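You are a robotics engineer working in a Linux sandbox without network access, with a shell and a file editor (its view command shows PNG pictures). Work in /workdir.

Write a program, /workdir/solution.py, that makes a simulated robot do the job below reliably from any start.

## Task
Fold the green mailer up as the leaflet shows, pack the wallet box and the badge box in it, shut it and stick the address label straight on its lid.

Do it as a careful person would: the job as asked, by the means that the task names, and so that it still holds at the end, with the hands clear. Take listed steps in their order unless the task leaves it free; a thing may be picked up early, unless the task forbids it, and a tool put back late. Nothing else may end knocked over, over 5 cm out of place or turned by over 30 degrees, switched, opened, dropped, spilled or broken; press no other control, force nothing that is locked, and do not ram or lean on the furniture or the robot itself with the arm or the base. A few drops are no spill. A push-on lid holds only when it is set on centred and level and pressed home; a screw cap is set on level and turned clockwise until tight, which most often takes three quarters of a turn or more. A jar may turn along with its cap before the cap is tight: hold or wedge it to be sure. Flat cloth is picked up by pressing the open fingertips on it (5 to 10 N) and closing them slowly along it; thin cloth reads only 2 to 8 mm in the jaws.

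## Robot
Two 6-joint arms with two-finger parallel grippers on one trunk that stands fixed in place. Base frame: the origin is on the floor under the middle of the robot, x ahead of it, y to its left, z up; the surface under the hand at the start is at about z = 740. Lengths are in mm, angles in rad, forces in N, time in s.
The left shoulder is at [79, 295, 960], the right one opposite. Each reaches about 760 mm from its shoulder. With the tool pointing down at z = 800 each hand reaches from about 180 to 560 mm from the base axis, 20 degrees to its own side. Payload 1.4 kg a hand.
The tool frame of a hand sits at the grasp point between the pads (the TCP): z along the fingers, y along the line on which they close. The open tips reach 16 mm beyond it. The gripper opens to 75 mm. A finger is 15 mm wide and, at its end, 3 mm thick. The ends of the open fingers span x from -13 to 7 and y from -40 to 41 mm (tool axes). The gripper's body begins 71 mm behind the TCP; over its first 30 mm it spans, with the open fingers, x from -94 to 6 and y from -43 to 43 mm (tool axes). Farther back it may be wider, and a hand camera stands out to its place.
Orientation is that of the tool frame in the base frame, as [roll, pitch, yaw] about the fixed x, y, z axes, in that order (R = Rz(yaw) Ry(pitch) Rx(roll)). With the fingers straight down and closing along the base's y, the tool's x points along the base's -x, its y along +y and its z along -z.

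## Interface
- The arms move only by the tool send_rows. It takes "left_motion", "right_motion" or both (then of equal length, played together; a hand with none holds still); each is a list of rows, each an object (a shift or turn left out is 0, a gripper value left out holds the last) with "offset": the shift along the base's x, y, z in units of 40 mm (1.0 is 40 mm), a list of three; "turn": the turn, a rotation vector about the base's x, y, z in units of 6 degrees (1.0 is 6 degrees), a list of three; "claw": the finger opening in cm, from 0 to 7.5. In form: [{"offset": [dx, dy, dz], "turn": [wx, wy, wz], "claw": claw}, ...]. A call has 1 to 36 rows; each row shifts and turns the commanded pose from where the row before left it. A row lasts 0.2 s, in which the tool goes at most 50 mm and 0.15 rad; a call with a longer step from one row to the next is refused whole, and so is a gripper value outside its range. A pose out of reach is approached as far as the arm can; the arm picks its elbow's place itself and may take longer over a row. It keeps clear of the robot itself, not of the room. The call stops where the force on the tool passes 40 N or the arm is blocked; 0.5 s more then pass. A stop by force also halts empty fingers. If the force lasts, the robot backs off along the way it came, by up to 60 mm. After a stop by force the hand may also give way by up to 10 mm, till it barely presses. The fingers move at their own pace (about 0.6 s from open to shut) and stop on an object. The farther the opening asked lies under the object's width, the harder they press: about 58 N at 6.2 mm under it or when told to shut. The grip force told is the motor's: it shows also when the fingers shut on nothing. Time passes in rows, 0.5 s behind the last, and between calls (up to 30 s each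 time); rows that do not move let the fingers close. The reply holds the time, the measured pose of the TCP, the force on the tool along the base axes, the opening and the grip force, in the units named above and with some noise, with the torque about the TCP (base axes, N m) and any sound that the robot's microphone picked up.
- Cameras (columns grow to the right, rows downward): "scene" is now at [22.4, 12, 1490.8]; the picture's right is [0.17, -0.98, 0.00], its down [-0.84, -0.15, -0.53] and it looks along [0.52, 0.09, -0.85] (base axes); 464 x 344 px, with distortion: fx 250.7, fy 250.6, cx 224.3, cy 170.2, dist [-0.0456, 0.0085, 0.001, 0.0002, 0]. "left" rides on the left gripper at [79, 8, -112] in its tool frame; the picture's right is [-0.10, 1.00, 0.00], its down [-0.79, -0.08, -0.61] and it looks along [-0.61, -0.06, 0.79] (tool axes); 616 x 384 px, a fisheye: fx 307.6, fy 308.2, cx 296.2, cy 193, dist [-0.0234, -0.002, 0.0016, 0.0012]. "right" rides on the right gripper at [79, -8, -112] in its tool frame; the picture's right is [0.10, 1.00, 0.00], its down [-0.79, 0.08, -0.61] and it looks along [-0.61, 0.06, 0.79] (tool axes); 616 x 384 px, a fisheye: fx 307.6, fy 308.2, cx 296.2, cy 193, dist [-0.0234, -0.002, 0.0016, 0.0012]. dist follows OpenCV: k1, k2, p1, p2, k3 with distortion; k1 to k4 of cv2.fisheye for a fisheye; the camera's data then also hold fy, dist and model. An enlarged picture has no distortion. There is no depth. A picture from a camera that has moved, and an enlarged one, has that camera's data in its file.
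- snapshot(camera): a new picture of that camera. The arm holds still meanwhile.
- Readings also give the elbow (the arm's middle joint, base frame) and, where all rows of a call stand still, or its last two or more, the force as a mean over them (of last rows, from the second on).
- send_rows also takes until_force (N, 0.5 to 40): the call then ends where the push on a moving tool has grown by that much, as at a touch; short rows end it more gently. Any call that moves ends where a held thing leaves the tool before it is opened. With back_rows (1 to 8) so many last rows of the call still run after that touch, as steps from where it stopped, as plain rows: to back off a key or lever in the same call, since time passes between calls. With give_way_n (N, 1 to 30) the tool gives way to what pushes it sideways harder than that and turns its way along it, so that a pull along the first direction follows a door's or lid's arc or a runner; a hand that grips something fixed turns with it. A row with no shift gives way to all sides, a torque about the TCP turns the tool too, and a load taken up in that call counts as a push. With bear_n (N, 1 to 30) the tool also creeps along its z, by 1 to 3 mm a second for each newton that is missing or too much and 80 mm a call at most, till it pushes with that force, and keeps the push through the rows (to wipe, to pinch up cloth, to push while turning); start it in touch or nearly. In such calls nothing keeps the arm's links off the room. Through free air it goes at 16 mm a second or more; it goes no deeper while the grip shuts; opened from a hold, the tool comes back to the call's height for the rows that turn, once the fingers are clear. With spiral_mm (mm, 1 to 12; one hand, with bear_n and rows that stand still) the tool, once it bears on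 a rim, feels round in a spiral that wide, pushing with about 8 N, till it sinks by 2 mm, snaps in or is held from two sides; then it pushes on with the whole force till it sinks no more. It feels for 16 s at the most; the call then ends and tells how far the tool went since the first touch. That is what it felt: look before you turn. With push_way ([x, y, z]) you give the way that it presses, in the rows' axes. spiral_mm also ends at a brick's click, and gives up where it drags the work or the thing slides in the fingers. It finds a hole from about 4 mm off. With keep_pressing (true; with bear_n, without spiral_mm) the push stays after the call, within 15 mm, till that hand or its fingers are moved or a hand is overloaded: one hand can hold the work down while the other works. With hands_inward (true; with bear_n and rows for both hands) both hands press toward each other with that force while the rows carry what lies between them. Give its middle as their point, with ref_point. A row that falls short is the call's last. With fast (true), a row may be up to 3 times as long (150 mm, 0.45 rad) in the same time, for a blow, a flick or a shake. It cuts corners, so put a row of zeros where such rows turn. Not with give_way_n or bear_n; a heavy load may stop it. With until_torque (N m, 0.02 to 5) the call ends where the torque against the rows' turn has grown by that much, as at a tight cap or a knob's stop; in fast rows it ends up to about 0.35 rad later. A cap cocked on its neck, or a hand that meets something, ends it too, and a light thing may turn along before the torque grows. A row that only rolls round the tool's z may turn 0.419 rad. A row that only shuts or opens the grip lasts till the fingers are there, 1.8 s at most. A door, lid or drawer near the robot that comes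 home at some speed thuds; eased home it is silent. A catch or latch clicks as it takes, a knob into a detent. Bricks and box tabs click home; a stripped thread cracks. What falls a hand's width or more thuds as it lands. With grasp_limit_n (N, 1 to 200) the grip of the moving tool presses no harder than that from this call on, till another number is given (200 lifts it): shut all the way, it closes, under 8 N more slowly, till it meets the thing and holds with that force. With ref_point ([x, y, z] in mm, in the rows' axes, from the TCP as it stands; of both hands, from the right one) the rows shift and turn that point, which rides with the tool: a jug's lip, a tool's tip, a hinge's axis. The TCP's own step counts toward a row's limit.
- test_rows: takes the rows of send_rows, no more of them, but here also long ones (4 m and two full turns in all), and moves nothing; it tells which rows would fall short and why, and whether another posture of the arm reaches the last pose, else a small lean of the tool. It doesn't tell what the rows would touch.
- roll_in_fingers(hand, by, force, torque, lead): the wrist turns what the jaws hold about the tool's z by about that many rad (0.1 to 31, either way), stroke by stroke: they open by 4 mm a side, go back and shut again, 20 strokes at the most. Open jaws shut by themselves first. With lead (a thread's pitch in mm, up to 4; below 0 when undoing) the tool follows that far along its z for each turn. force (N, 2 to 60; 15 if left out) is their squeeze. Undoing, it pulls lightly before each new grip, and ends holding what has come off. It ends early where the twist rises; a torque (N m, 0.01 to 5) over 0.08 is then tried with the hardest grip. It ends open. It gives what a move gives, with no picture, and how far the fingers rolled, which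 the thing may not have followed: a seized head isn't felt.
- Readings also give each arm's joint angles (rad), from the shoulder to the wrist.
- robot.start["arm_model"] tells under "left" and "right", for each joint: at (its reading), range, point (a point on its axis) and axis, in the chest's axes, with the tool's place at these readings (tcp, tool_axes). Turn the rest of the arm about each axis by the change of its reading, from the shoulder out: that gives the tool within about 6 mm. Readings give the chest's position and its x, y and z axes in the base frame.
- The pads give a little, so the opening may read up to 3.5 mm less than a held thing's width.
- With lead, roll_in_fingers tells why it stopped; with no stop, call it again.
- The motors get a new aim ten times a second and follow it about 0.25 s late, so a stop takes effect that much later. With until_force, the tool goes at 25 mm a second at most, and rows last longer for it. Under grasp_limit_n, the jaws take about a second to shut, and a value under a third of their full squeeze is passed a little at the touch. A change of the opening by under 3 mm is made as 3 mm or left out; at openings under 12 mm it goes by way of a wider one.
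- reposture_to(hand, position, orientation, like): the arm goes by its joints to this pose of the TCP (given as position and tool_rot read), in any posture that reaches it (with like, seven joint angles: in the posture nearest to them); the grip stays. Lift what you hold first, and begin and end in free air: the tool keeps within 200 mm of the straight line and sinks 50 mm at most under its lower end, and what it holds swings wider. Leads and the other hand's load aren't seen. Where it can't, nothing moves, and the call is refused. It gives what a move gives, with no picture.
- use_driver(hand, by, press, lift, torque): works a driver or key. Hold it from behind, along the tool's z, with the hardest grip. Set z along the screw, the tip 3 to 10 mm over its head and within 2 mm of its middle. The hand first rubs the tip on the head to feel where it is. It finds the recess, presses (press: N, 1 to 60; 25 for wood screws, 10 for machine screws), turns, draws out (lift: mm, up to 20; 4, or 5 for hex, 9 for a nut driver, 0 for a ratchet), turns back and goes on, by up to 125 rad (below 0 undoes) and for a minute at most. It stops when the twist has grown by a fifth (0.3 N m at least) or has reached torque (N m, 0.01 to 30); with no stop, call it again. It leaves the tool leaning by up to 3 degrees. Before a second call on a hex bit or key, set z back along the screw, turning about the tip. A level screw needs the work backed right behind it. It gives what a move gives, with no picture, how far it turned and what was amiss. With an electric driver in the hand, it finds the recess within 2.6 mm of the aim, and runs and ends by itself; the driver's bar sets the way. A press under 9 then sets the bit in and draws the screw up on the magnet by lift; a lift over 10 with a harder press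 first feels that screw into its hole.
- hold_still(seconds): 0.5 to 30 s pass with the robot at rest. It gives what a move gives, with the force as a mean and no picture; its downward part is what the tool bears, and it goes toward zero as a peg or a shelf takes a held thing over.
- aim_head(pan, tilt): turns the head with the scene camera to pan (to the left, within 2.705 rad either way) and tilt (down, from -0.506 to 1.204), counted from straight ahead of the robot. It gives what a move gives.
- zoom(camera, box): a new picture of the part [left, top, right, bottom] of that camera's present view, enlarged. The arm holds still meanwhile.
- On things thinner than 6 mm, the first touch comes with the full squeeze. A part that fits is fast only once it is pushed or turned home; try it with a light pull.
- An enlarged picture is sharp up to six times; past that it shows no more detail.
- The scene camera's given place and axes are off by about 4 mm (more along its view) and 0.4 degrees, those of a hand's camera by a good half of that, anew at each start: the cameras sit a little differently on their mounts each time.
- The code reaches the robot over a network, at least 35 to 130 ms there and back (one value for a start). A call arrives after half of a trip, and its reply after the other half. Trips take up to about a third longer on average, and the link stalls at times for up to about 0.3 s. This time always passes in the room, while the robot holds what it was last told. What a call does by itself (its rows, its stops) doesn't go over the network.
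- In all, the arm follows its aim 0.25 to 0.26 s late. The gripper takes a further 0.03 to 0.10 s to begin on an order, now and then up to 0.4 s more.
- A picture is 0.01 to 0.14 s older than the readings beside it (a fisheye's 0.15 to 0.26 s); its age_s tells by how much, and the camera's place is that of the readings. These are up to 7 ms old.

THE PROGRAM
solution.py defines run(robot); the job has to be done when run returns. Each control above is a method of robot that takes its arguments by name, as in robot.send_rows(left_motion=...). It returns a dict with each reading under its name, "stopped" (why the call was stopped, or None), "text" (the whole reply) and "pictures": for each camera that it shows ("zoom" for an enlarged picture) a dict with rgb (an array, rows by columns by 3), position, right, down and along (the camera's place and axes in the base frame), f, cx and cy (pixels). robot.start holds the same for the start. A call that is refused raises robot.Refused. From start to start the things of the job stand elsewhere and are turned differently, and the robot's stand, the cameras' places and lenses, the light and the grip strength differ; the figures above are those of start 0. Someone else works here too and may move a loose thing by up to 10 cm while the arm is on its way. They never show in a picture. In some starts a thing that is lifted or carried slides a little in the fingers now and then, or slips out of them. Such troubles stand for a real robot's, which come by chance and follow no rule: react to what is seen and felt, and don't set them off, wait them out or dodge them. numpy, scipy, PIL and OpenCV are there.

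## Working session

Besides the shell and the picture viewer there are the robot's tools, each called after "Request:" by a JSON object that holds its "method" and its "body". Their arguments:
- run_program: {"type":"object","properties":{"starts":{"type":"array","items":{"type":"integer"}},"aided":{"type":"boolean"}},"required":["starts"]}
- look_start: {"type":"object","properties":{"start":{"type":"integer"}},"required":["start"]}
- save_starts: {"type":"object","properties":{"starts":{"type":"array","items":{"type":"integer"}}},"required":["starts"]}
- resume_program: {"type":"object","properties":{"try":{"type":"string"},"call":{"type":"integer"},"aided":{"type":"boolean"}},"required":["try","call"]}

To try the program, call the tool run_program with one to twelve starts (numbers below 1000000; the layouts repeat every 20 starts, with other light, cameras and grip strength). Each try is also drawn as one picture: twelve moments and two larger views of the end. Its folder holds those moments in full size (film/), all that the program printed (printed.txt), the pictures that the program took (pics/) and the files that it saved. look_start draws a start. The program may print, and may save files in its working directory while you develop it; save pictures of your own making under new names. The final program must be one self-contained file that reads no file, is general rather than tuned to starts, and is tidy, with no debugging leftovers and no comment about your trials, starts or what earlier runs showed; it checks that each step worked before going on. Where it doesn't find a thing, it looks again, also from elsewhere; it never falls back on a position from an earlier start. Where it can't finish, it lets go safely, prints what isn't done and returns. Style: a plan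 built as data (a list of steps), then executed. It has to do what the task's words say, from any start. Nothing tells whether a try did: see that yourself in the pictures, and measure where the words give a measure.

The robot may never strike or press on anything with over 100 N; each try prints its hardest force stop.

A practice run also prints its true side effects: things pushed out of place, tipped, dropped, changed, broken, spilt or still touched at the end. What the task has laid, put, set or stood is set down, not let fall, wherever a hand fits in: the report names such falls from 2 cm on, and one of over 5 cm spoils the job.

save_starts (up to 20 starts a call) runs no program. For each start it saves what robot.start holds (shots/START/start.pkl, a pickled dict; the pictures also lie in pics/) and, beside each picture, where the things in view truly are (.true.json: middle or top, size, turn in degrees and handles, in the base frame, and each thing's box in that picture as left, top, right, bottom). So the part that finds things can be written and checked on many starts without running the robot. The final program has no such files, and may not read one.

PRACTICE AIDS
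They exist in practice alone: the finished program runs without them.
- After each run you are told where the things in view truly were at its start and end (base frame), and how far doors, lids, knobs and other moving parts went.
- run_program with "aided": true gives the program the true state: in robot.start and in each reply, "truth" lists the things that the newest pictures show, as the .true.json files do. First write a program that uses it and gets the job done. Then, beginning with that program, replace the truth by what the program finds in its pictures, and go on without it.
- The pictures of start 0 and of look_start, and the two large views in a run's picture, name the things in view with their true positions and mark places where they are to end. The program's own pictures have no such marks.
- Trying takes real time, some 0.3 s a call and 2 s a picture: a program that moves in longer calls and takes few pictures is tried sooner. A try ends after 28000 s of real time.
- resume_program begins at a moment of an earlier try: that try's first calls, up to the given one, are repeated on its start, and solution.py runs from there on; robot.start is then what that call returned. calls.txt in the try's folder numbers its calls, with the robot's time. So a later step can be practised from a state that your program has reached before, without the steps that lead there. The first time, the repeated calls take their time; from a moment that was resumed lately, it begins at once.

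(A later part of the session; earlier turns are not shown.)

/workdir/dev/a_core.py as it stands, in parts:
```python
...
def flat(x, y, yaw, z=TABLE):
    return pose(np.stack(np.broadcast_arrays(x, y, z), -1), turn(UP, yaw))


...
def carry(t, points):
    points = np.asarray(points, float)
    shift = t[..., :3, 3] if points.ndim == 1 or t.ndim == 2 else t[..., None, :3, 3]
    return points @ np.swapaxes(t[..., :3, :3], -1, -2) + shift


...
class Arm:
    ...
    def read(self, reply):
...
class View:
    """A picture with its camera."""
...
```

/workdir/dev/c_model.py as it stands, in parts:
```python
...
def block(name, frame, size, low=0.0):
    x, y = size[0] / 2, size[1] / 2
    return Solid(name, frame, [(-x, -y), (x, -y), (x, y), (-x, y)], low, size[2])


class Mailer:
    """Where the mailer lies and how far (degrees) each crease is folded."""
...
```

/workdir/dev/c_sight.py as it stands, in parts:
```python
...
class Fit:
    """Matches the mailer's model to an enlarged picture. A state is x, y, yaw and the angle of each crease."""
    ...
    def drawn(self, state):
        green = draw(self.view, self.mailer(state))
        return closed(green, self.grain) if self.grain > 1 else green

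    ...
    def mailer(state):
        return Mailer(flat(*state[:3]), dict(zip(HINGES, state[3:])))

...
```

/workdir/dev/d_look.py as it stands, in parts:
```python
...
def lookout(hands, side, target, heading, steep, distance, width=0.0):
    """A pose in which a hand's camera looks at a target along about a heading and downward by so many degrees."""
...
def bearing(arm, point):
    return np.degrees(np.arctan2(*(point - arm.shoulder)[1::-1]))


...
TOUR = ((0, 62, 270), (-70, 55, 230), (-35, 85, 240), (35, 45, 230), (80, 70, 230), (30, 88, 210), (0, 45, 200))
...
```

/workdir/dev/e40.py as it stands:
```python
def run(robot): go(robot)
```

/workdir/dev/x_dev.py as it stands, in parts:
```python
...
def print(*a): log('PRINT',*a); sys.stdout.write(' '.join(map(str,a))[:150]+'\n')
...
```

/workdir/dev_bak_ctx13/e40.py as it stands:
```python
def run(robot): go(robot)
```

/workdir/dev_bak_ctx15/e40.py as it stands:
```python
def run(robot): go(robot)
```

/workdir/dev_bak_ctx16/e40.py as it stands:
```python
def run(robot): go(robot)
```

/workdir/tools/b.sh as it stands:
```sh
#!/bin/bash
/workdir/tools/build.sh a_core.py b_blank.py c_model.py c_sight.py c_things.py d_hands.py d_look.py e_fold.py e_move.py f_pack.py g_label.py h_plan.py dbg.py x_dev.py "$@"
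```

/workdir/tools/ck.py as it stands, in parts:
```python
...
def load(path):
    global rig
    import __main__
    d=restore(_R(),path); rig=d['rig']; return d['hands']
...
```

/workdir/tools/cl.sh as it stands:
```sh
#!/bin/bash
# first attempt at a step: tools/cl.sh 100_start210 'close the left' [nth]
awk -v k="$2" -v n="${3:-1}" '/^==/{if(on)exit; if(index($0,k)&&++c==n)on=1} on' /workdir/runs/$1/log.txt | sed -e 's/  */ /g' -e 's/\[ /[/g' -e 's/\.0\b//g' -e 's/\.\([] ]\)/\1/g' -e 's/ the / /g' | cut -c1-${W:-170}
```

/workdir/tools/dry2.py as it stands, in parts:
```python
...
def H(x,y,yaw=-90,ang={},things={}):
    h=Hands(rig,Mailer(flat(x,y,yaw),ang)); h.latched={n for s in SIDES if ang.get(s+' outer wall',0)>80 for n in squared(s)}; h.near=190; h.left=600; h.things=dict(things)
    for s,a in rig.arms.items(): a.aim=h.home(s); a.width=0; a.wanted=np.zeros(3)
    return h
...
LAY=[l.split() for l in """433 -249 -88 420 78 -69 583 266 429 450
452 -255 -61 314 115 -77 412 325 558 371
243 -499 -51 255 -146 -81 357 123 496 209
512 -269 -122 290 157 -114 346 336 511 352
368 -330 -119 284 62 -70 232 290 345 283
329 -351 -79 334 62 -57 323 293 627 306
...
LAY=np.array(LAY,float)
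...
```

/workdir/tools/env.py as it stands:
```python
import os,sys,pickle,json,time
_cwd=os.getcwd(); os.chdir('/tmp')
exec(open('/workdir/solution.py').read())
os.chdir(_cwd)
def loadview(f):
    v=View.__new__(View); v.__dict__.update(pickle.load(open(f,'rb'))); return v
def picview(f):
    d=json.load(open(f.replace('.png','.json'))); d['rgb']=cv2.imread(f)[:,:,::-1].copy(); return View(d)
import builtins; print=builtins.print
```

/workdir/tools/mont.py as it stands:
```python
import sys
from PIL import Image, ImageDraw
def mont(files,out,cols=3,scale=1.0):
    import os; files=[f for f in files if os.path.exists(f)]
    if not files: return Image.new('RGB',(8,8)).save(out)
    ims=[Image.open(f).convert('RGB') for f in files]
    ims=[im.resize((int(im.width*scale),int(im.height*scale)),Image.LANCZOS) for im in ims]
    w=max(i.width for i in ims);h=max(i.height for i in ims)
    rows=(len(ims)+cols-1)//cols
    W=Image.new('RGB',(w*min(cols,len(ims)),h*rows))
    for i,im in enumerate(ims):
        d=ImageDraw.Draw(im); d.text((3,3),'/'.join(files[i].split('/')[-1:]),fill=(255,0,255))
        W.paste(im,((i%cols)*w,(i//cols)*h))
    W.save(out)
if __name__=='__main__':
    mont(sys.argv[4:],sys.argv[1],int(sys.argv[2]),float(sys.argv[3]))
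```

```bash
cd /workdir && head -30 runs/109_start308/log.txt | cut -c1-200; echo; W=140 tools/cl.sh 109_start303 'stand the front wall' ; W=170 tools/cl.sh 109_start304 'stand the back wall' 2;  W=170 tools/cl.sh 109_start309 'stand the front wall' 1
```

```text
== 0 find the things and where the hands truly are t0 cpu0
1 surve l 264,457,959 m1,-2,1 f0,0,0 w0 M=[450,162,741]-56 t0
1 surve r 264,-457,962 m1,2,-2 f0,0,0 w0 
PRINT Trying to find the things and where the hands truly are: the right hand's camera doesn't see enough of the blank.
edges 252.0 658.0 leaflet [776. 170.] -87
== 25 find the things and where the hands truly are t49 cpu5
26 surve l -343,-5,220 m0,0,0 f0,0,0 w0 
26 surve r 418,-501,221 m2,1,-1 f0,0,0 w0 
PRINT Trying to find the things and where the hands truly are: the right hand's camera doesn't see enough of the blank.
SEEN RBE=-4? [452. 167.] -56 [450.0, 162.0, 741.0] -56.0 fit 5
edges 76.0 658.0 leaflet [776. 170.] -87
== 50 find the things and where the hands truly are t0 cpu10
51 surve l -344,7,220 m0,0,0 f0,0,0 w0 
51 surve r 410,-504,221 m-1,0,-1 f0,0,-1 w0 
PRINT Trying to find the things and where the hands truly are: the right hand's camera doesn't see enough of the blank.
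SEEN  [453. 167.] -56 [450.0, 162.0, 741.0] -56.0 fit 5,4
edges 252.0 658.0 leaflet [776. 170.] -87
== 75 find the things and where the hands truly are t0 cpu18
76 surve l -344,5,220 m1,1,0 f0,0,0 w0 
76 surve r 408,-503,221 m2,-1,-1 f0,0,0 w0 
PRINT Trying to find the things and where the hands truly are: the right hand's camera doesn't see enough of the blank.
SEEN  [453. 167.] -56 [450.0, 162.0, 741.0] -56.0 fit 5,4
edges 76.0 658.0 leaflet [776. 170.] -87
PRINT STOPPED 4 tries to find the things and where the hands truly are have failed

== 173 stand front wall up t0 cpu64
 DRAG to [420 15] -100
 need slide mailer 1.24
 need slide mailer 1.15
175 bear l -115,-29,6 m0,4,-3 f1,0,-11 w0 LBE=-1 LLW=-4
177 bear r 114,-31,1 m1,6,3 f-1,1,-7 w0 RBE=-1
178 pull l -138,134,6 m4,10,-3 f0,4,-9 w0 M=[409,9,742]-92
178 pull r 64,28,1 m-1,-3,2 f-1,1,-5 w0 
179 follo l -138,134,6 m4,10,-3 f0,4,-9 w0 M=[410,9,741]-92
179 follo r 64,28,1 m-1,-3,2 f-1,1,-5 w0 
180 follo l -137,139,5 m3,4,-2 f1,5,-9 w0 M=[411,10,741]-93
180 follo r 63,29,1 m0,-4,2 f-1,1,-4 w0 
181 follo l -137,140,6 m3,4,-3 f1,5,-9 w0 M=[412,10,741]-93
181 follo r 62,30,2 m0,-5,2 f-1,1,-4 w0 
182 follo l -136,144,6 m1,0,-3 f1,5,-9 w0 M=[413,11,741]-94
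182 follo r 62,30,2 m1,-5,2 f-1,0,-4 w0 
SEEN BW=74? RBE=0? [406 12] -94 [414, 11, 741] -94 fit 4
 DRAG to [420 15] -100
 need slide mailer 1.5
 need slide mailer 1.5
189 bear l -114,-25,5 m-1,0,-2 f1,0,-9 w0 BW=73 LLW=-4 M=[414,11,742]-94
191 bear r 112,-30,1 m3,5,2 f0,0,-7 w0 RBE=-1
192 pull l -121,-8,5 m0,9,-2 f0,3,-9 w0 M=[422,14,741]-97
192 pull r 106,-27,1 m1,3,2 f-3,1,-6 w0 
193 follo l -121,-7,5 m0,9,-2 f0,3,-9 w0 
193 follo r 106,-27,2 m1,3,1 f-3,1,-6 w0 
194 follo l -122,-4,6 m1,5,-3 f0,4,-9 w0 M=[424,15,742]-97
194 follo r 105,-26,2 m2,2,1 f-3,1,-6 w0 
195 follo l -123,3,6 m1,-2,-3 f0,5,-9 w0 M=[427,15,742]-98
195 follo r 104,-25,2 m3,1,1 f-2,1,-6 w0 
SEEN [419 16] -98 [427, 15, 742] -98 fit 5
 need swing front wall up 0.52
202 bear l -163,-5,2 m-2,5,1 f0,1,-24 w66 BW=73 LLW=-4 TF=-0
 ! 205 ['stopped in row 8 (right hand): force on tool passed its limit at 46 N (the readings are from after stop); commanded pose is now mea
205 swing r 135,-94,14 m0,0,0 f0,0,0 w36 RFE=-0
PRINT Trying to stand front wall up: a move was stopped in row 8 (right hand): force on tool passed its limit at 46 N (the readings are from
206 clear l -164,-7,43 m2,5,9 f-1,-1,4 w66 
207 trave l -418,-220,212 m5,6,8 f2,0,7 w0 BW=73 RBE=-1 RLW=1
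208 clear r 161,-102,48 m2,-1,-1 f3,-2,4 w58 TF=-0
SEEN [420 16] -98 [427, 15, 742] -98 fit 5
== 159 stand back wall up t0 cpu53
 need swing back wall up 0.92
 ! 161 ["left hand out of reach, approached as far as arm can: row 8 (row 8: arm would meet robot's body; short by 7 mm and 0.035 rad)"]
 ! 162 ["left hand out of reach, approached as far as arm can: row 1 (row 1: arm would meet robot's body; short by 7 mm and 0.017 rad)"]
 ! 163 ["left hand out of reach, approached as far as arm can: row 1 (row 1: arm would meet robot's body; short by 8 mm and 0.035 rad)"]
163 bear l -170,-2,7 m5,2,-1 f8,-2,-22 w66 LLW=-3
PRINT Trying to stand back wall up: a move went out of reach, approached as far as arm can: row 1 (row 1: arm would meet robot's body; short by 8 mm and 0.035 rad.
164 clear l -176,15,54 m-21,-6,-12 f-6,1,3 w66 M=[323,-27,741]-63
165 trave l -432,178,229 m-21,-6,-9 f-2,-2,-7 w0 RFE=1
SEEN [318 -27] -63 [323, -27, 741] -63 fit 2
== 184 stand front wall up t0 cpu55
 DRAG to [420 15] -100
 need slide mailer 1.5
 need slide mailer 1.5
186 bear l -119,-33,2 m4,8,1 f0,1,-9 w0 LBE=-1 LLW=1 LWT=0
188 bear r 117,-31,2 m-2,6,3 f-1,1,-9 w0 RBE=-1
189 pull l -91,91,1 m-2,7,2 f1,3,-7 w0 LLW=1 M=[410,17,741]-94
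189 pull r 124,18,2 m-2,0,2 f0,1,-4 w0 
190 follo l -91,91,1 m-2,7,2 f1,3,-7 w0 
190 follo r 124,18,2 m-2,0,3 f0,1,-4 w0 
191 follo l -89,99,1 m-4,-1,2 f0,3,-5 w0 M=[412,17,741]-94
191 follo r 124,19,3 m-2,-1,2 f0,1,-4 w0 
192 follo l -89,100,1 m-4,-2,2 f0,3,-5 w0 M=[412,17,741]-95
192 follo r 124,20,3 m-2,-2,2 f0,1,-3 w0 
193 follo l -89,100,1 m-4,-2,2 f-1,3,-5 w0 
193 follo r 124,19,3 m-1,-2,2 f0,1,-3 w0 
SEEN [413 20] -94 [412, 17, 742] -95 fit 8
 need swing front wall up 0.52
200 bear r 166,-3,1 m-1,3,3 f0,-1,-23 w65 BW=79 FW=27 L=0 M=[412,17,742]-95
 ! 201 ["left hand out of reach, approached as far as arm can: row 24 (row 24: arm would meet robot's body; short by 5 mm and 0 rad)"]
 ! 203 ["left hand out of reach, approached as far as arm can: row 1 (row 1: arm would meet robot's body; short by 7 mm and 0 rad)"]
 ! 204 ["left hand out of reach, approached as far as arm can: row 1 (row 1: arm would meet robot's body; short by 4 mm and 0 rad)"]
 ! 205 ["left hand out of reach, approached as far as arm can: row 1 (row 1: arm would meet robot's body; short by 8 mm and 0 rad)"]
207 swing l -107,-18,44 m9,-17,-15 f7,2,-6 w0 LBE=-1 LFE=-1 LLW=1 LWT=0 RIW=0 RWT=-0
209 swing l -141,-59,97 m5,-3,-24 f9,6,-6 w30 M=[413,17,742]-95
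210 trave l -430,-173,243 m5,-3,-23 f-2,0,-11 w0 BW=79 FW=25 L=0
211 clear r 157,-5,44 m1,-1,1 f0,0,2 w66 M=[412,17,742]-95
SEEN FW=24? [413 20] -94 [412, 17, 742] -95 fit 8,8
```

```bash
cd /workdir && cat dev/a_core.py
```

```text
import copy
import re
from functools import partial
from itertools import product
from typing import NamedTuple

import numpy as np
import cv2
from scipy.sparse.csgraph import dijkstra
from scipy.spatial.distance import cdist
from scipy.spatial.transform import Rotation

SIDES = ("left", "right")
TABLE = 740.0
UP = np.array([0.0, 0.0, 1.0])
TIP = np.array([1.5, 0.0, 16.0])


class Trouble(Exception):
    """A step could not be done or did not work."""


# ---------------------------------------------------------------- poses

def unit(v):
    v = np.asarray(v, float)
    return v / np.linalg.norm(v, axis=-1, keepdims=True)


def spin(axis, angle):
    """Rotation matrices about a unit axis (rad)."""
    x, y, z = axis
    k, angle = np.array([[0, -z, y], [z, 0, -x], [-y, x, 0]]), np.asarray(angle)[..., None, None]
    return np.eye(3) + np.sin(angle) * k + (1 - np.cos(angle)) * (k @ k)


def turn(axis, degrees):
    return spin(unit(axis), np.radians(degrees))


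def from_vector(v):
    size = np.linalg.norm(v)
    return spin(np.asarray(v) / size, size) if size > 1e-12 else np.eye(3)


def to_vector(rot):
    return cv2.Rodrigues(np.ascontiguousarray(rot))[0].ravel() if np.trace(rot) < 2.9 else \
        np.array([rot[2, 1] - rot[1, 2], rot[0, 2] - rot[2, 0], rot[1, 0] - rot[0, 1]]) \
        * (0.5 + (3 - np.trace(rot)) / 12)


def pose(place=(0, 0, 0), rot=np.eye(3)):
    t = np.zeros(np.broadcast_shapes(np.shape(place)[:-1], np.shape(rot)[:-2]) + (4, 4))
    t[..., :3, :3], t[..., :3, 3], t[..., 3, 3] = rot, place, 1
    return t


def holding(rot, own, place):
    """The poses with these rotations that put a point of their own at a place."""
    return pose(place - (rot @ np.asarray(own, float)[..., None])[..., 0], rot)


def about(point, axis, degrees):
    """The motion that turns about a line."""
    return holding(turn(axis, degrees), point, point)


def flat(x, y, yaw, z=TABLE):
    return pose(np.stack(np.broadcast_arrays(x, y, z), -1), turn(UP, yaw))


def yaw_of(t):
    return np.degrees(np.arctan2(t[1, 0], t[0, 0]))


def wrap(degrees, period=360.0):
    return (degrees + period / 2) % period - period / 2


def inv(t):
    return holding(np.swapaxes(t[..., :3, :3], -1, -2), t[..., :3, 3], 0)


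def carry(t, points):
    points = np.asarray(points, float)
    shift = t[..., :3, 3] if points.ndim == 1 or t.ndim == 2 else t[..., None, :3, 3]
    return points @ np.swapaxes(t[..., :3, :3], -1, -2) + shift


def gap(a, b):
    """Shift and turn that take pose a to pose b."""
    return np.r_[b[:3, 3] - a[:3, 3], to_vector(b[:3, :3] @ a[:3, :3].T)]


def nudged(t, d):
    return pose(t[:3, 3] + d[:3], from_vector(d[3:]) @ t[:3, :3])


def pointing(along=-UP, face=(-1, 0, 0)):
    """Tool rotations from the way the fingers point and the way the camera side faces."""
    z = unit(along)
    x = unit(face - (face * z).sum(-1, keepdims=True) * z)
    return np.stack(np.broadcast_arrays(x, np.cross(z, x), z), -1)


def hand(tip, along=-UP, face=(-1, 0, 0)):
    return holding(pointing(along, face), TIP, tip)


def raised(t, height):
    return pose((0, 0, height)) @ t


# ---------------------------------------------------------------- one arm

class Arm:
    """Kinematics of one arm, with what is known of its joint errors and friction."""

    JOINTS = [0, 1, 3, 4, 5, 6]
    LINKS, CRANK, WRIST = (20.0, 264.0, 252.14, 74.1), np.radians(13.77), np.array([-44.0, 0.0, -166.3])
    STIFFNESS = np.array([80, 80, 80, 10, 10, 10]) * 1000.0
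    PLAY = np.radians([0.23, 0.13, 0.14, 0.15, 0.16, 0.27])
    DROOP = np.radians([0, 0, 0, 0.28, 0.12, 0.08])
    # The errors: joint offsets (6), the foot's shift and turn (6), the camera mount's (6), the amount of play.
    USUAL = np.r_[np.zeros(18), 1.0]
    SPREAD = np.r_[np.radians([0.8, 0.8, 0.8, 2.5, 1.5, 3]), 4, 4, 2.5, np.radians([0.45, 0.45, 0.01]),
                   [1.0] * 3, np.radians([0.15] * 3), 0.35]

    def __init__(self, start, side):
        model, chest = start["arm_model"][side], np.array(start["chest position"])
        self.side = side
        self.sign = 1 if side == "left" else -1
        self.zero = np.array(model["at"])[self.JOINTS]
        self.limits = np.array(model["range"])[self.JOINTS]
        self.points = np.array(model["point"])[self.JOINTS] + chest
        self.axes = np.array([unit(a) for a in np.array(model["axis"])[self.JOINTS]])
        self.home = pose(model["tcp"] + chest, Rotation.from_matrix(np.transpose(model["tool_axes"])).as_matrix())
        joints = self.chain(np.zeros(6))[1]
        self.shoulder = np.r_[joints[0, :2], joints[1, 2]]
        self.errors = self.USUAL.copy()
        self.lag = np.radians([[0.35, 0.85, 0.75, 0.8, 0.65, 0.4]] * 2)
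        self.way = np.zeros(6)
        self.command, self.adrift = None, False
        self.read(start)
        self.restart()
        self.mount = inv(self.reading) @ View(start["pictures"][side]).pose

    def read(self, reply):
        rot = Rotation.from_euler("xyz", reply[self.side + "_tool_rot"]).as_matrix()
        self.reading = pose(reply[self.side + "_position"], rot)
        self.q = self.solve(self.reading)[0]
        self.command = self.reading if self.command is None else self.command
        self.wound = self.solve(self.command)[0] - self.q
        self.slack = np.tanh(self.wound / (0.6 * self.lag.mean(0)))
        self.width = reply[self.side + "_width"]
        self.posture = list(reply[self.side + "_joint angles"])
        self.felt = np.array(reply[self.side + "_contact_force"])

    def chain(self, q):
        """The tool's pose, and a point and the direction of each joint's axis."""
        rot, shift = np.eye(3), np.zeros(3)
        points, axes = np.empty((6, 3)), np.empty((6, 3))
        for i in range(6):
            points[i], axes[i] = rot @ self.points[i] + shift, rot @ self.axes[i]
            rot = rot @ spin(self.axes[i], q[i] - self.zero[i])
            shift = points[i] - rot @ self.points[i]
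        return pose(shift, rot) @ self.home, points, axes

    def solve(self, target):
        """Joint angles for tool poses, and how far (rad) they stay from their ends."""
        x, z = target[..., :3, 0], target[..., :3, 2]
        wrist = carry(target, self.WRIST) - self.shoulder
        heading = np.arctan2(wrist[..., 1], wrist[..., 0])
        out = np.stack([np.cos(heading), np.sin(heading), 0 * heading], -1)
        pitch = np.arctan2((z * out).sum(-1), z[..., 2]) % (2 * np.pi)
        swing = np.arccos(np.clip(self.sign * (z * np.cross(out, UP)).sum(-1), -1, 1))
        under = np.cos(pitch)[..., None] * out - np.sin(pitch)[..., None] * UP
        roll = np.arctan2(self.sign * (x * np.cross(under, z)).sum(-1), (x * under).sum(-1))
        offset, upper, fore, last = self.LINKS
        r = np.hypot(wrist[..., 0], wrist[..., 1]) - offset - last * np.sin(pitch)
        h = wrist[..., 2] - last * np.cos(pitch)
        bend = np.arccos(np.clip((r * r + h * h - upper**2 - fore**2) / (2 * upper * fore), -1, 1))
        lean = np.arctan2(r, h) - np.arctan2(fore * np.sin(bend), upper + fore * np.cos(bend))
        q = np.stack([-self.sign * heading, lean, bend + self.CRANK, pitch - lean - bend - self.CRANK, swing, roll], -1)
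        return q, np.minimum(np.minimum(q - self.limits[:, 0], self.limits[:, 1] - q).min(-1), bend - 0.3)

    def forward(self, q):
        """Tool poses for joint angles, and the places of shoulder, elbow, knuckle, wrist and wrist motor."""
        out = np.stack([np.cos(q[..., 0]), -self.sign * np.sin(q[..., 0]), 0 * q[..., 0]], -1)

        def link(pitch):
            return np.sin(pitch)[..., None] * out + np.cos(pitch)[..., None] * UP

        pitch, swing, roll = q[..., 1:4].sum(-1), q[..., 4:5], self.sign * q[..., 5:6]
        under = link(pitch + np.pi / 2)
        steps = [out, link(q[..., 1]), link(q[..., 1] + q[..., 2] - self.CRANK), link(pitch), under]
        joints = self.shoulder + np.cumsum(np.stack(steps, -2) * np.r_[self.LINKS, -55][:, None], -2)
        z = np.sin(swing) * link(pitch) + self.sign * np.cos(swing) * np.cross(out, UP)
        rot = pointing(z, np.cos(roll) * under + np.sin(roll) * np.cross(under, z))
        return holding(rot, self.WRIST, joints[..., 3, :]), joints

    def weight(self, q):
        """Rough gravity torque on each joint (N m)."""
        tool, points, axes = self.chain(q)
        masses = np.array([1.3, 1.0, 0.45, 0.4, 0.7])[:, None]
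        middles = np.vstack([(points[1:4] + points[2:5]) / 2, points[5], carry(tool, (-35, 0, -95))])
        levers = [((middles[max(j - 1, 0):] - points[j]) * masses[max(j - 1, 0):]).sum(0) for j in range(6)]
        return (axes * np.cross(levers, (0, 0, -0.00981))).sum(1)

    def true_joints(self, q, slack, errors):
        return q + errors[:6] + self.DROOP * np.tanh(self.weight(q) / 0.1) - errors[18] * self.PLAY * slack

    def foot(self, errors):
        """The motion from where the arm is said to be mounted to where it is."""
        return nudged(pose(self.points[0]), errors[6:12]) @ pose(-self.points[0])

    def true_tool(self, q, slack, errors):
        return self.foot(errors) @ self.chain(self.true_joints(q, slack, errors))[0]

    def tool(self):
        """Where the tool truly is."""
        return self.true_tool(self.q, self.slack, self.errors)

    def tip(self):
        return carry(self.tool(), TIP)

    def lens(self, errors=None):
        """The camera's pose in the tool frame."""
        return nudged(self.mount, (self.errors if errors is None else errors)[12:18])

    def miss(self):
        """From where the fingertips are to where they are wanted."""
        return carry(self.aim, TIP) - self.tip()

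    def push(self):
        """The force that the fingertips exert, from how far the joints are wound up."""
        wound = self.wound - np.clip(self.wound, -self.lag[0], self.lag[1]) * 0.9
        tool, points, axes = self.chain(self.q)
        levers = np.cross(axes, carry(tool, TIP) - points)
        return np.linalg.lstsq(levers / self.STIFFNESS[:, None], wound, rcond=None)[0]

    def row(self, target, force):
        """The row that takes the tool to a true pose, allowing for friction, play and a wanted push."""
        q = self.solve(inv(self.foot(self.errors)) @ target)[0]
        self.way = np.clip(self.way + (q - self.aim_q) / np.radians(0.15), -1, 1)
        self.aim, self.aim_q, self.wanted = target, q, force
        wind = self.way * np.where(self.way > 0, self.lag[1], self.lag[0]) + self.load
        tool, points, axes = self.chain(q)
        wind += np.cross(axes, carry(tool, TIP) - points) @ force / self.STIFFNESS
        motors = 2 * q - self.true_joints(q, np.tanh(wind / (0.6 * self.lag.mean(0))), self.errors) + wind
        motors = np.clip(motors, self.limits[:, 0] + 0.02, self.limits[:, 1] - 0.02)
        step = gap(self.command, self.chain(motors)[0])
        step /= max(1, np.linalg.norm(step[:3]) / 49, np.linalg.norm(step[3:]) / 0.148)
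        self.command = nudged(self.command, step)
        return {"offset": (step[:3] / 40).tolist(), "turn": (np.degrees(step[3:]) / 6).tolist()}

    def learn_friction(self):
        """After a move through free air: note how far each joint trails."""
        trail = self.wound - self.load
        for j in np.flatnonzero(np.abs(self.way) == 1):
            k = int(self.way[j] > 0)
            self.lag[k, j] += 0.3 * (np.clip(trail[j] * self.way[j], 0, 0.03) - self.lag[k, j])

    def restart(self):
        """Plan on from where the tool is."""
        self.aim_q = self.true_joints(self.q, self.slack, self.errors)
        self.aim = self.tool()
        self.load, self.wanted, self.claw = np.zeros(6), np.zeros(3), self.width


# ---------------------------------------------------------------- pictures

class View:
    """A picture with its camera."""

    def __init__(self, picture):
        self.rgb = np.asarray(picture["rgb"])
        axes = np.column_stack([picture["right"], picture["down"], picture["along"]])
        self.pose = pose(picture["position"], Rotation.from_matrix(axes).as_matrix())
        self.focal = np.array([picture["f"], picture.get("fy", picture["f"])], float)
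        self.centre = np.array([picture["cx"], picture["cy"]], float)
        self.model, self.dist = picture.get("model"), picture.get("dist")
        self.hidden = np.zeros(self.rgb.shape[:2], np.uint8)

    def project(self, points, camera=None):
        q = carry(inv(self.pose if camera is None else camera), points)
        d = self.dist
        if self.model == "fisheye":
            r = np.hypot(q[..., 0], q[..., 1]) + 1e-9
            t = np.minimum(np.arctan2(r, q[..., 2]), 1.6)
            xy = q[..., :2] * (t * (1 + d[0] * t**2 + d[1] * t**4 + d[2] * t**6 + d[3] * t**8) / r)[..., None]
        else:
            xy = q[..., :2] / np.maximum(q[..., 2:], 1.0)
            if self.model == "radial":
                x, y = xy[..., 0], xy[..., 1]
                r2 = x * x + y * y
                k = 1 + d[0] * r2 + d[1] * r2**2 + d[4] * r2**3
                xy = np.stack([x * k + 2 * d[2] * x * y + d[3] * (r2 + 2 * x * x),
                               y * k + d[2] * (r2 + 2 * y * y) + 2 * d[3] * x * y], -1)
        return xy * self.focal + self.centre

    def colours(self, blur=0.7):
        """The picture as floats, with what the hands hide blanked out."""
        image = cv2.GaussianBlur(self.rgb.astype(np.float32), (0, 0), blur)
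        image[self.hidden > 0] = np.nan
        return image

    def from_above(self, frame, xs, ys, z=0.0):
        """The picture laid out on a plane of a frame; rows follow ys and columns xs."""
        x, y = np.meshgrid(xs, ys)
        return sample(self.colours(), self.project(carry(frame, np.stack([x, y, 0 * x + z], -1))))


def sample(image, at):
    at = np.clip(at, -9, 9999).astype(np.float32)
    return cv2.remap(image, at[..., 0], at[..., 1], cv2.INTER_LINEAR,
                     borderMode=cv2.BORDER_CONSTANT, borderValue=(np.nan,) * 4)


def greenness(image):
    return (image[..., 1] - image[..., 0]) / (image.sum(-1) + 30)


# ---------------------------------------------------------------- both arms

class Mark(NamedTuple):
    """A tool pose to go to, with the opening and the push wanted there and the least rows to take."""
    tool: np.ndarray
    claw: float = None
    force: tuple = (0, 0, 0)
    rows: int = 1
    gradual: bool = False


class Rig:
    """Moves the arms along true poses and takes pictures."""

    def __init__(self, robot):
        self.robot = robot
        self.arms = {side: Arm(robot.start, side) for side in SIDES}
        self.heard = ""
        self.head_error, self.pan = np.eye(4), None

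    def note(self, reply):
        for arm in self.arms.values():
            if arm.side + "_position" in reply:
                arm.read(reply)
        self.heard += "".join(line for line in reply["text"].lower().splitlines() if "click" in line)
        return reply

    def rows_for(self, paths, step):
        """The rows for some paths; and for each row, the mark it heads for and what the arms are told by then."""
        rows, states, heading_for = {side: [] for side in paths}, {side: [] for side in paths}, []
        for index, marks in enumerate(zip(*paths.values())):
            legs = [(self.arms[side], mark) for side, mark in zip(paths, marks)]
            shifts = [gap(arm.aim @ pose(TIP), mark.tool @ pose(TIP)) for arm, mark in legs]
            count = max(max(np.linalg.norm(d[:3]) / step, np.linalg.norm(d[3:]) / min(0.11, step / 150), mark.rows)
                        for d, (_, mark) in zip(shifts, legs))
            shares = np.linspace(0, 1, int(np.ceil(count)) + 1)[1:]
            heading_for += [index] * len(shares)
            for d, (arm, mark) in zip(shifts, legs):
                tip, force, claw = arm.aim @ pose(TIP), arm.wanted, arm.claw
                for share in shares:
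                    row = arm.row(nudged(tip, d * share) @ pose(-TIP), force + (mark.force - force) * share)
                    if mark.claw is not None:
                        arm.claw = claw + (mark.claw - claw) * (share if mark.gradual else 1)
                        row["claw"] = arm.claw / 10
                    rows[arm.side].append(row)
                    states[arm.side].append((arm.command, arm.aim, arm.aim_q, arm.wanted))
        return rows, heading_for, states

    def move(self, paths, step=30.0, slips=0, **options):
        """Take each named hand through its marks, at most step mm a row; the hands reach their marks together.

        A call ends where something slides out of the jaws; so many slips are part of the move, which then goes on.
        It also goes on after rows that fall short by little."""
        paths = {side: [mark if isinstance(mark, Mark) else Mark(mark) for mark in path]
                 for side, path in paths.items()}
        for side, path in paths.items():
            if self.arms[side].solve(np.array([mark.tool for mark in path]))[1].min() < -0.25:
                raise Trouble(f"the {side} hand can't reach that far")
        rows, heading_for, states = self.rows_for(paths, step)
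        sent = shortfall = 0
        while sent < len(heading_for):
            motions = {side + "_motion": rows[side][sent:sent + 36] for side in rows}
            reply = self.note(self.robot.send_rows(**motions, **options))
            if reply["stopped"]:
                holds = {side: Mark(arm.aim, force=arm.wanted, rows=4) for side, arm in self.arms.items()}
                for arm in self.arms.values():
                    arm.command, arm.adrift = arm.reading, True
                    arm.read(reply)
                    arm.restart()
                slip = re.search(r"row (\d+).*left the tool", reply["stopped"])
                if not (slip and slips):
                    raise Trouble("a move was " + reply["stopped"])
                rest = {side: path[heading_for[sent + int(slip[1]) - 1]:] for side, path in paths.items()}
                waiting = {side: [hold] * len(next(iter(rest.values()))) for side, hold in holds.items()}
                return self.move(waiting | rest, step, slips - 1, **options)
            short = re.search(r"out of reach.*?row (\d+).*short by ([\d.]+) mm and ([\d.]+) rad", reply["text"])
            sent += int(short[1]) if short else 36
            shortfall += 2 + float(short[2]) + 100 * float(short[3]) if short else 0
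            for arm in (self.arms[side] for side in paths if short):
                arm.adrift = True
                if shortfall > 30:
                    arm.command, arm.aim, arm.aim_q, arm.wanted = states[arm.side][sent - 1]
                    arm.read(reply)
            if shortfall > 30:
                raise Trouble("a move went " + short[0])

    def follow(self, paths, step=9.0, every_way=False, most=4, **options):
        """Push through marks against a load, up to most N harder or softer than they say as a hand trails or leads."""
        more = {side: np.zeros(3) for side in paths}
        for marks in zip(*paths.values()):
            ways = [np.asarray(mark.force) / (np.linalg.norm(mark.force) + 1e-9) for mark in marks]
            heeded = [np.eye(3) if every_way else np.outer(way, way) for way in ways]
            for _ in range(most):
                self.move({side: [mark._replace(force=mark.force + heed @ more[side])]
                           for side, mark, heed in zip(paths, marks, heeded)}, step, **options)
                trails = [heed @ self.arms[side].miss() for side, heed in zip(paths, heeded)]
                for side, heed, trail in zip(paths, heeded, trails):
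                    more[side] = heed @ more[side] + 0.13 * trail
                    more[side] /= max(1, np.linalg.norm(more[side]) / most)
                if max(np.linalg.norm(trail) if every_way else trail @ way for trail, way in zip(trails, ways)) < 4:
                    break

    def anchor(self, side):
        """In free air: a stop leaves the commanded pose unknown, so name one."""
        arm = self.arms[side]
        try:
            reply = self.robot.reposture_to(
                hand=side, position=arm.reading[:3, 3].tolist(), like=arm.posture,
                orientation=Rotation.from_matrix(arm.reading[:3, :3]).as_euler("xyz").tolist())
        except self.robot.Refused:
            return
        arm.command, arm.adrift = arm.reading, False
        self.note(reply)
        arm.restart()

    def wait(self, seconds):
        self.note(self.robot.hold_still(seconds=seconds))

    def settle(self, side, within=1.2, tries=3):
        """In free air: bring the fingertips closer to their aim."""
        arm = self.arms[side]
        for _ in range(tries):
            if np.linalg.norm(arm.miss()) < within:
                break
            short = arm.aim_q - arm.true_joints(arm.q, arm.slack, arm.errors)
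            turn_back = (np.abs(short) > np.radians(0.12)) & (short * arm.way <= 0)
            arm.way[turn_back] = np.sign(short[turn_back]) * 0.8
            arm.load = np.where(turn_back, 0, arm.load + short * (short * arm.way > 0))
            self.move({side: [arm.aim]})

    def aim_head(self, pan):
        if pan != self.pan:
            self.note(self.robot.aim_head(pan=pan, tilt=1.05))
            self.pan = pan

    def look(self, camera):
        view = View(self.note(self.robot.snapshot(camera=camera))["pictures"][camera])
        view.camera, view.told = camera, view.pose
        if camera == "scene":
            view.pose, self.scene = view.pose @ self.head_error, view
        else:
            view.pose = self.arms[camera].tool() @ self.arms[camera].lens()
        return view

    def zoom(self, view, points, margin=6):
        """An enlarged picture of the part of a view that holds the points."""
        at, size = view.project(points), np.array(view.rgb.shape[1::-1], float)
        low, high = at.min(0) - margin, at.max(0) + margin
        half = size * np.clip(((high - low) / size).max(), 1 / 6, 1) / 2
        middle = np.clip((low + high) / 2, half, size - half)
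        reply = self.robot.zoom(camera=view.camera, box=np.r_[middle - half, middle + half].tolist())
        close = View(reply["pictures"]["zoom"])
        close.pose = view.pose @ inv(view.told) @ close.pose
        return close
```

```bash
cd /workdir && python3 tools/mont.py /tmp/m.png 3 0.8 runs/109_start312/203SEEN.png runs/109_start312/216SEEN.png runs/109_start312/317SEEN.png runs/109_start309/252SEEN.png runs/109_start305/347SEEN.png runs/109_start308/scene.png
```

```text
(no output)
```

View /tmp/m.png

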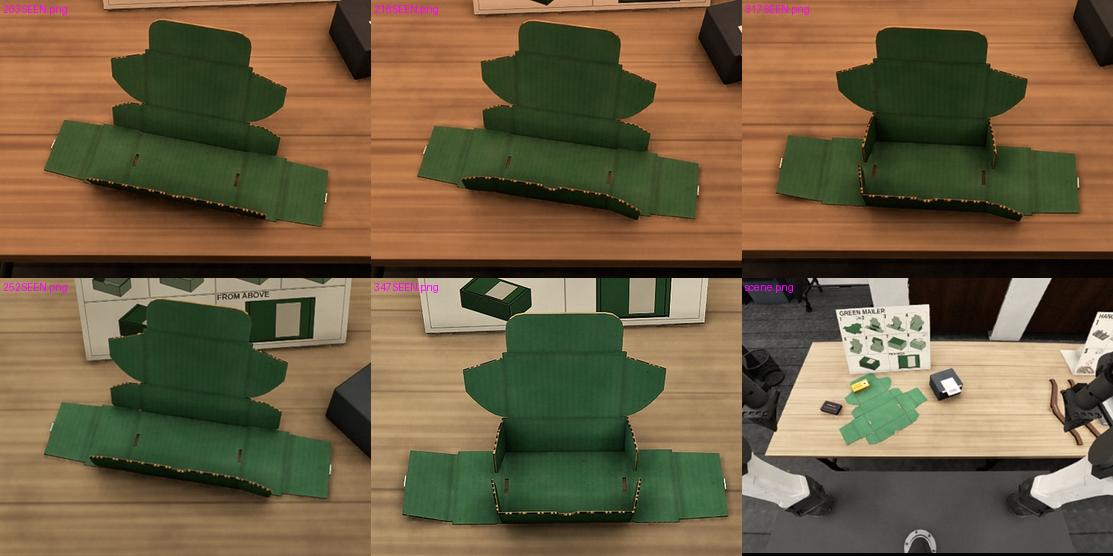

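```bash
cd /workdir && tools/b.sh e40.py >/dev/null; cat > tools/fv.py <<'E'
# python3 tools/fv.py out.png RUN_startK/NNNSEEN ... : seen | bare | drawn for kept views
exec(open('/workdir/tools/env.py').read())
def loadview(p):
    v=View.__new__(View); v.__dict__.update(pickle.load(open(f'/workdir/runs/{p}.view','rb'))); return v
if __name__=='__main__':
  rows=[]
  for p in sys.argv[2:]:
    v=loadview(p); m=Mailer(*v.mailer); f=Fit(v,m,(),set()); d=f.drawn(f.expected)
    im=np.dstack([d*255,f.seen*255,(1-f.bare)*255]).astype(np.uint8)
    rows.append(np.hstack([np.clip(v.rgb*1.8,0,255).astype(np.uint8),im]))
  cv2.imwrite(sys.argv[1],np.vstack(rows)[:,:,::-1])
E
python3 tools/fv.py /tmp/m.png 109_start312/216SEEN 109_start309/252SEEN 109_start305/327SEEN; ls runs/109_start305/*SEEN.png | tail -4
```

```text
runs/109_start305/327SEEN.png
runs/109_start305/347SEEN.png
runs/109_start305/353SEEN.png
runs/109_start305/359SEEN.png
```

View /tmp/m.png

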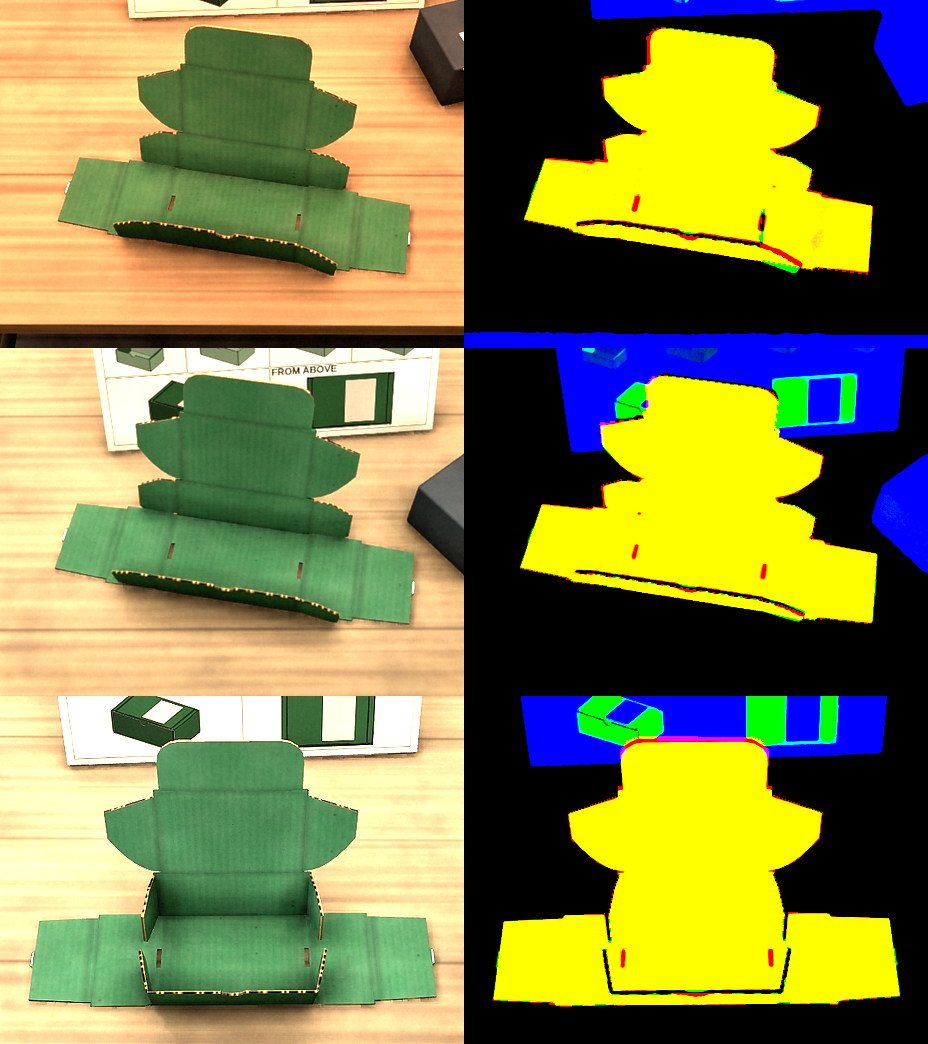

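```bash
cd /workdir && cat dev/b_blank.py; head -28 runs/109_start308/calls.txt | cut -c1-90; ls runs/109_start308/pics | grep png | head -20
```

```text
# ---------------------------------------------------------------- the flat blank

# The mailer's frame lies on the table under the middle of its base: x to the right, y toward the lid.
HALF_OUTLINE = [(10.5, -110.3), (80.3, -110.3), (80.3, -108.5), (102.5, -107), (127.3, -92.7), (127.3, -58),
                (124, -54.5), (124, -52.7), (143, -52.7), (143, -48.7), (206, -45.7), (206, 45.7), (143, 48.7),
                (143, 52.7), (124, 52.7), (124, 54.5), (127.3, 58), (127.3, 92.7), (102.5, 106.7), (80.3, 108.3),
                (80.3, 110.3), (72.5, 113), (85, 116), (97, 124), (110, 138), (121.7, 155), (121.7, 185.3),
                (72.5, 202.7), (72.5, 210), (67.5, 210), (67.5, 242), (66, 249.7), (61.6, 256.1), (55.2, 260.5),
                (47.5, 262)]
OUTLINE = np.array(HALF_OUTLINE + [(-x, y) for x, y in HALF_OUTLINE[::-1]] + [(-7.4, -102.9), (0, -99.8), (7.4, -102.9)])
CARD, WALL = 3.0, 61.0


def rim(outline, step=4.0, z=CARD):
    """Points along an anticlockwise outline, and the outward direction at each."""
    points, outward = [], []
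    for a, b in zip(outline, np.roll(outline, -1, 0)):
        length = np.linalg.norm(b - a)
        if length > 6:
            for t in np.linspace(2, length - 2, int(length / step)) / length:
                points.append([*(a + t * (b - a)), z])
                outward.append([(b - a)[1] / length, (a - b)[0] / length, 0])
    return np.array(points), np.array(outward)


def card_and_table(view):
    """Soft masks of green card and of bare table."""
    image = view.colours()
    green = np.nan_to_num(greenness(image), nan=0.03)
    masks = green > 0.05, (green < 0.015) & (np.nan_to_num(image.sum(-1)) > 150)
    return [cv2.GaussianBlur(m.astype(np.float32), (0, 0), 1.5) for m in masks]


def spot_blank(view):
    """The rough pose of the flat blank, by sliding and turning its shape over the green on the table."""
    cell = 4.0
    xs, ys = np.arange(-100, 1000, cell), np.arange(-750, 750, cell)
    green = greenness(view.from_above(pose((0, 0, TABLE)), xs, ys))
    votes = np.where(green > 0.05, 1.0, np.where(green < 0.0, -0.7, 0.0)).astype(np.float32)
    best = (0.0, None)
    for yaw in range(-180, 180, 3):
        shape = np.zeros((151, 151), np.uint8)
        corners = OUTLINE @ flat(0, 0, yaw)[:2, :2].T / cell + 75
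        cv2.fillPoly(shape, [np.round(corners).astype(np.int32)], 1)
        stamp = shape - 0.7 * (cv2.dilate(shape, np.ones((7, 7))) - shape)
        _, score, _, (col, row) = cv2.minMaxLoc(cv2.matchTemplate(votes, stamp.astype(np.float32), cv2.TM_CCORR))
        if score / shape.sum() > best[0]:
            best = (score / shape.sum(), flat(xs[col + 75], ys[row + 75], yaw))
    return best[1] if best[0] > 0.55 else None


def across(view, camera, points, outward):
    """Where rim points fall in a picture, and the outward direction across the rim there."""
    at = view.project(points, camera)
    along = view.project(points + np.cross((0, 0, 1), outward), camera) - at
    normal = np.column_stack([along[:, 1], -along[:, 0]]) / (np.linalg.norm(along, axis=1)[:, None] + 1e-9)
    return at, normal * np.sign(((view.project(points + outward, camera) - at) * normal).sum(1))[:, None]


def sight_blank(view, blank, slop):
    """The camera's pose in the flat blank's frame and its covariance, from the blank's outline.

    slop is how far (degrees) the camera may point from where the view has it."""
    points, outward = rim(OUTLINE)
    card, table = card_and_table(view)
    image = view.colours()
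    shade = np.ascontiguousarray(image[..., 1] - image[..., 0])
    guess = inv(blank) @ view.pose

    def agreement(camera):
        inner = sample(card, view.project((points - 5 * outward)[None, ::3], camera))
        return np.nansum(inner * sample(table, view.project((points + 5 * outward)[None, ::3], camera)))

    turns = np.radians(np.arange(-slop, slop + 0.1, 1.0))
    camera = max((guess @ pose(rot=from_vector((a, b, c))) for a in turns for b in turns for c in turns[::2]),
                 key=agreement)
    trust = np.diag([0.003] * 3 + [100] * 3)
    for reach in (14, 10, 7, 5, 3, 3, 3):
        at, normal = across(view, camera, points, outward)
        offsets = np.arange(-reach - 3, reach + 3.01, 0.25)
        lines = at[:, None] + offsets[None, :, None] * normal[:, None]
        profile = sample(shade, lines)
        fall = np.nan_to_num(profile[:, 8:-16] - profile[:, 16:-8])
        fall *= (sample(card, lines)[:, :-24] > 0.6) & (sample(table, lines)[:, 24:] > 0.6)
        peak = fall.argmax(1)
        found = (fall.max(1) > 6) & (peak > 0) & (peak < fall.shape[1] - 1)
        seen = offsets[12:-12][peak]
        probes = np.diag([0.1] * 3 + [0.0005] * 3)
        jac = np.column_stack([((view.project(points, nudged(camera, d)) - at) * normal).sum(1) / d.max()
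                               for d in probes])
        step = np.zeros(6)
        for _ in range(8):
            weights = found / (1 + ((seen - jac @ step) / (reach / 5)) ** 2)
            information = jac.T @ (jac * weights[:, None]) + trust
            step = np.linalg.solve(information, jac.T @ (weights * seen) - trust @ gap(guess, camera))
        camera = nudged(camera, step)
    agreeing = found & (np.abs(seen - jac @ step) < 1.2)
    if agreeing.sum() < 70 or agreeing.sum() < 0.7 * found.sum():
        return None
    return camera, np.linalg.inv(information) * 1.5


def level(t):
    """The pose on the table that is nearest to t."""
    return flat(t[0, 3], t[1, 3], yaw_of(t))


class Calibration:
    """Finds the arms' joint errors, the cameras' mounts and the blank's pose from sightings of the blank."""

    WOBBLE = np.radians([0.1, 0.1, 0.05, 0.18, 0.13, 0.18])

    def __init__(self, rig, blank):
        self.rig, self.blank, self.sightings = rig, blank, []
        self.first_seen = np.r_[blank[:2, 3], yaw_of(blank), TABLE]

    def add(self, side, view):
        arm = self.rig.arms[side]
        first = sum(s[0] is arm for s in self.sightings) < 2
        sighting = sight_blank(view, self.blank, 8 if first else 3)
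        if sighting is not None:
            self.sightings.append((arm, arm.q.copy(), arm.slack.copy(), *sighting))
            self.solve()
        return sighting is not None

    def solve(self):
        arms = list(self.rig.arms.values())
        size = len(Arm.USUAL)
        usual = np.r_[Arm.USUAL, Arm.USUAL, self.first_seen]
        spread = np.r_[Arm.SPREAD, Arm.SPREAD, 4, 4, 0.3, 0.2]
        x = usual.copy()

        def camera(x, arm, q, slack):
            errors = x[size * arms.index(arm):][:size]
            return inv(flat(*x[-4:])) @ arm.true_tool(q, slack, errors) @ arm.lens(errors)

        for _ in range(3):
            information, pull = np.diag(spread ** -2.0), (usual - x) / spread**2
            for arm, q, slack, seen, covariance in self.sightings:
                now, jac = camera(x, arm, q, slack), np.zeros((6, len(x)))
                own = size * arms.index(arm)
                for i in [*range(own, own + size), -4, -3, -2, -1]:
                    probe = np.eye(len(x))[i] * spread[i] * 0.01
                    jac[:, i] = gap(now, camera(x + probe, arm, q, slack)) / probe[i]
                wobble = jac[:, own:own + 6] * self.WOBBLE
                weight = np.linalg.inv(covariance + wobble @ wobble.T + np.diag([0.2] * 3 + [1e-6] * 3))
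                information += jac.T @ weight @ jac
                pull += jac.T @ weight @ gap(now, seen)
            x += np.linalg.solve(information, pull)
        self.blank = flat(*x[-4:])
        for i, arm in enumerate(arms):
            arm.errors = x[size * i:][:size]
            arm.restart()
1 3.8 s send_rows
2 5.1 s aim_head
3 5.2 s snapshot
4 5.5 s snapshot
5 5.7 s zoom
6 8.6 s send_rows
7 8.8 s snapshot
8 13.0 s send_rows
9 13.2 s snapshot
10 16.4 s send_rows
11 16.6 s snapshot
12 20.6 s send_rows
13 20.8 s snapshot
14 24.4 s send_rows
15 24.6 s snapshot
16 27.9 s send_rows
17 28.0 s snapshot
18 31.4 s send_rows
19 31.5 s snapshot
20 34.8 s send_rows
21 40.2 s send_rows
22 40.3 s snapshot
23 43.4 s send_rows
24 43.5 s snapshot
25 49.3 s send_rows
26 50.4 s send_rows
27 50.5 s snapshot
28 50.9 s snapshot
000_left.png
000_right.png
000_scene.png
004_scene.png
005_scene.png
006_zoom.png
008_left.png
011_left.png
013_left.png
016_left.png
018_left.png
021_left.png
023_left.png
028_right.png
030_right.png
034_scene.png
035_scene.png
036_zoom.png
038_left.png
041_left.png
```

```bash
cd /workdir && cat > /tmp/lo.py <<'E'
NEAR=[248,200,188,188,188,200,200,200,256,184,244,196,292,192,288,196,248,200,192,188]
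def cnt(n):
    l=LAY[n]; th={'leaflet':block('leaflet',flat(max(NEAR[n]+450,l[3]+297+30),l[4],-90),(430,120,290))}
    h=H(*l[3:6],{},th); out=[]
    for side,arm in h.arms.items():
        middle=carry(h.mailer.place,(0,40,0))
        out.append(''.join('x' if lookout(h,side,middle,bearing(arm,middle)+sw*arm.sign,st,d) is not None else '.' for sw,st,d in TOUR))
    print(n,l[3:6],*out)
for n in range(20): cnt(n)
E
python3 tools/dry2.py "exec(open('/tmp/lo.py').read())"
```

```text
0 [420.  78. -69.] xxxxxxx xx.xx.x
1 [314. 115. -77.] xxxxxxx xx.xx.x
2 [ 255. -146.  -81.] xx.xx.x xxxxxx.
3 [ 290.  157. -114.] xxxxxxx xx.xx.x
4 [284.  62. -70.] xxxxxxx xxxxxxx
5 [334.  62. -57.] xxxxxxx xx.xx.x
6 [367.  -3. -54.] xxxxxxx xxxxx.x
7 [311. 195. -82.] xxxxxxx xx..x.x
8 [450. 162. -56.] xxxxxxx .x.x..x
9 [ 286.   32. -118.] xxxxxxx xxxxxxx
10 [395.  98. -80.] xxxxxxx xx.xx.x
11 [314.  54. -83.] xxxxxxx xxxxxxx
12 [ 448.    3. -117.] xx.xx.x xx.xx.x
13 [ 303.  -37. -111.] xxxxxxx xxxxxxx
14 [406.  57. -88.] xxxxxxx xx.xx.x
15 [ 342.  -30. -109.] xxxxx.x xxxxxxx
16 [ 437.   49. -114.] xx.xx.x xx.xx.x
17 [338. -30. -52.] xxxxxxx xxxxxxx
18 [297.  59. -92.] xxxxxxx xxxxxxx
19 [ 259.   60. -118.] xxxxxxx xxxxxxx
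```

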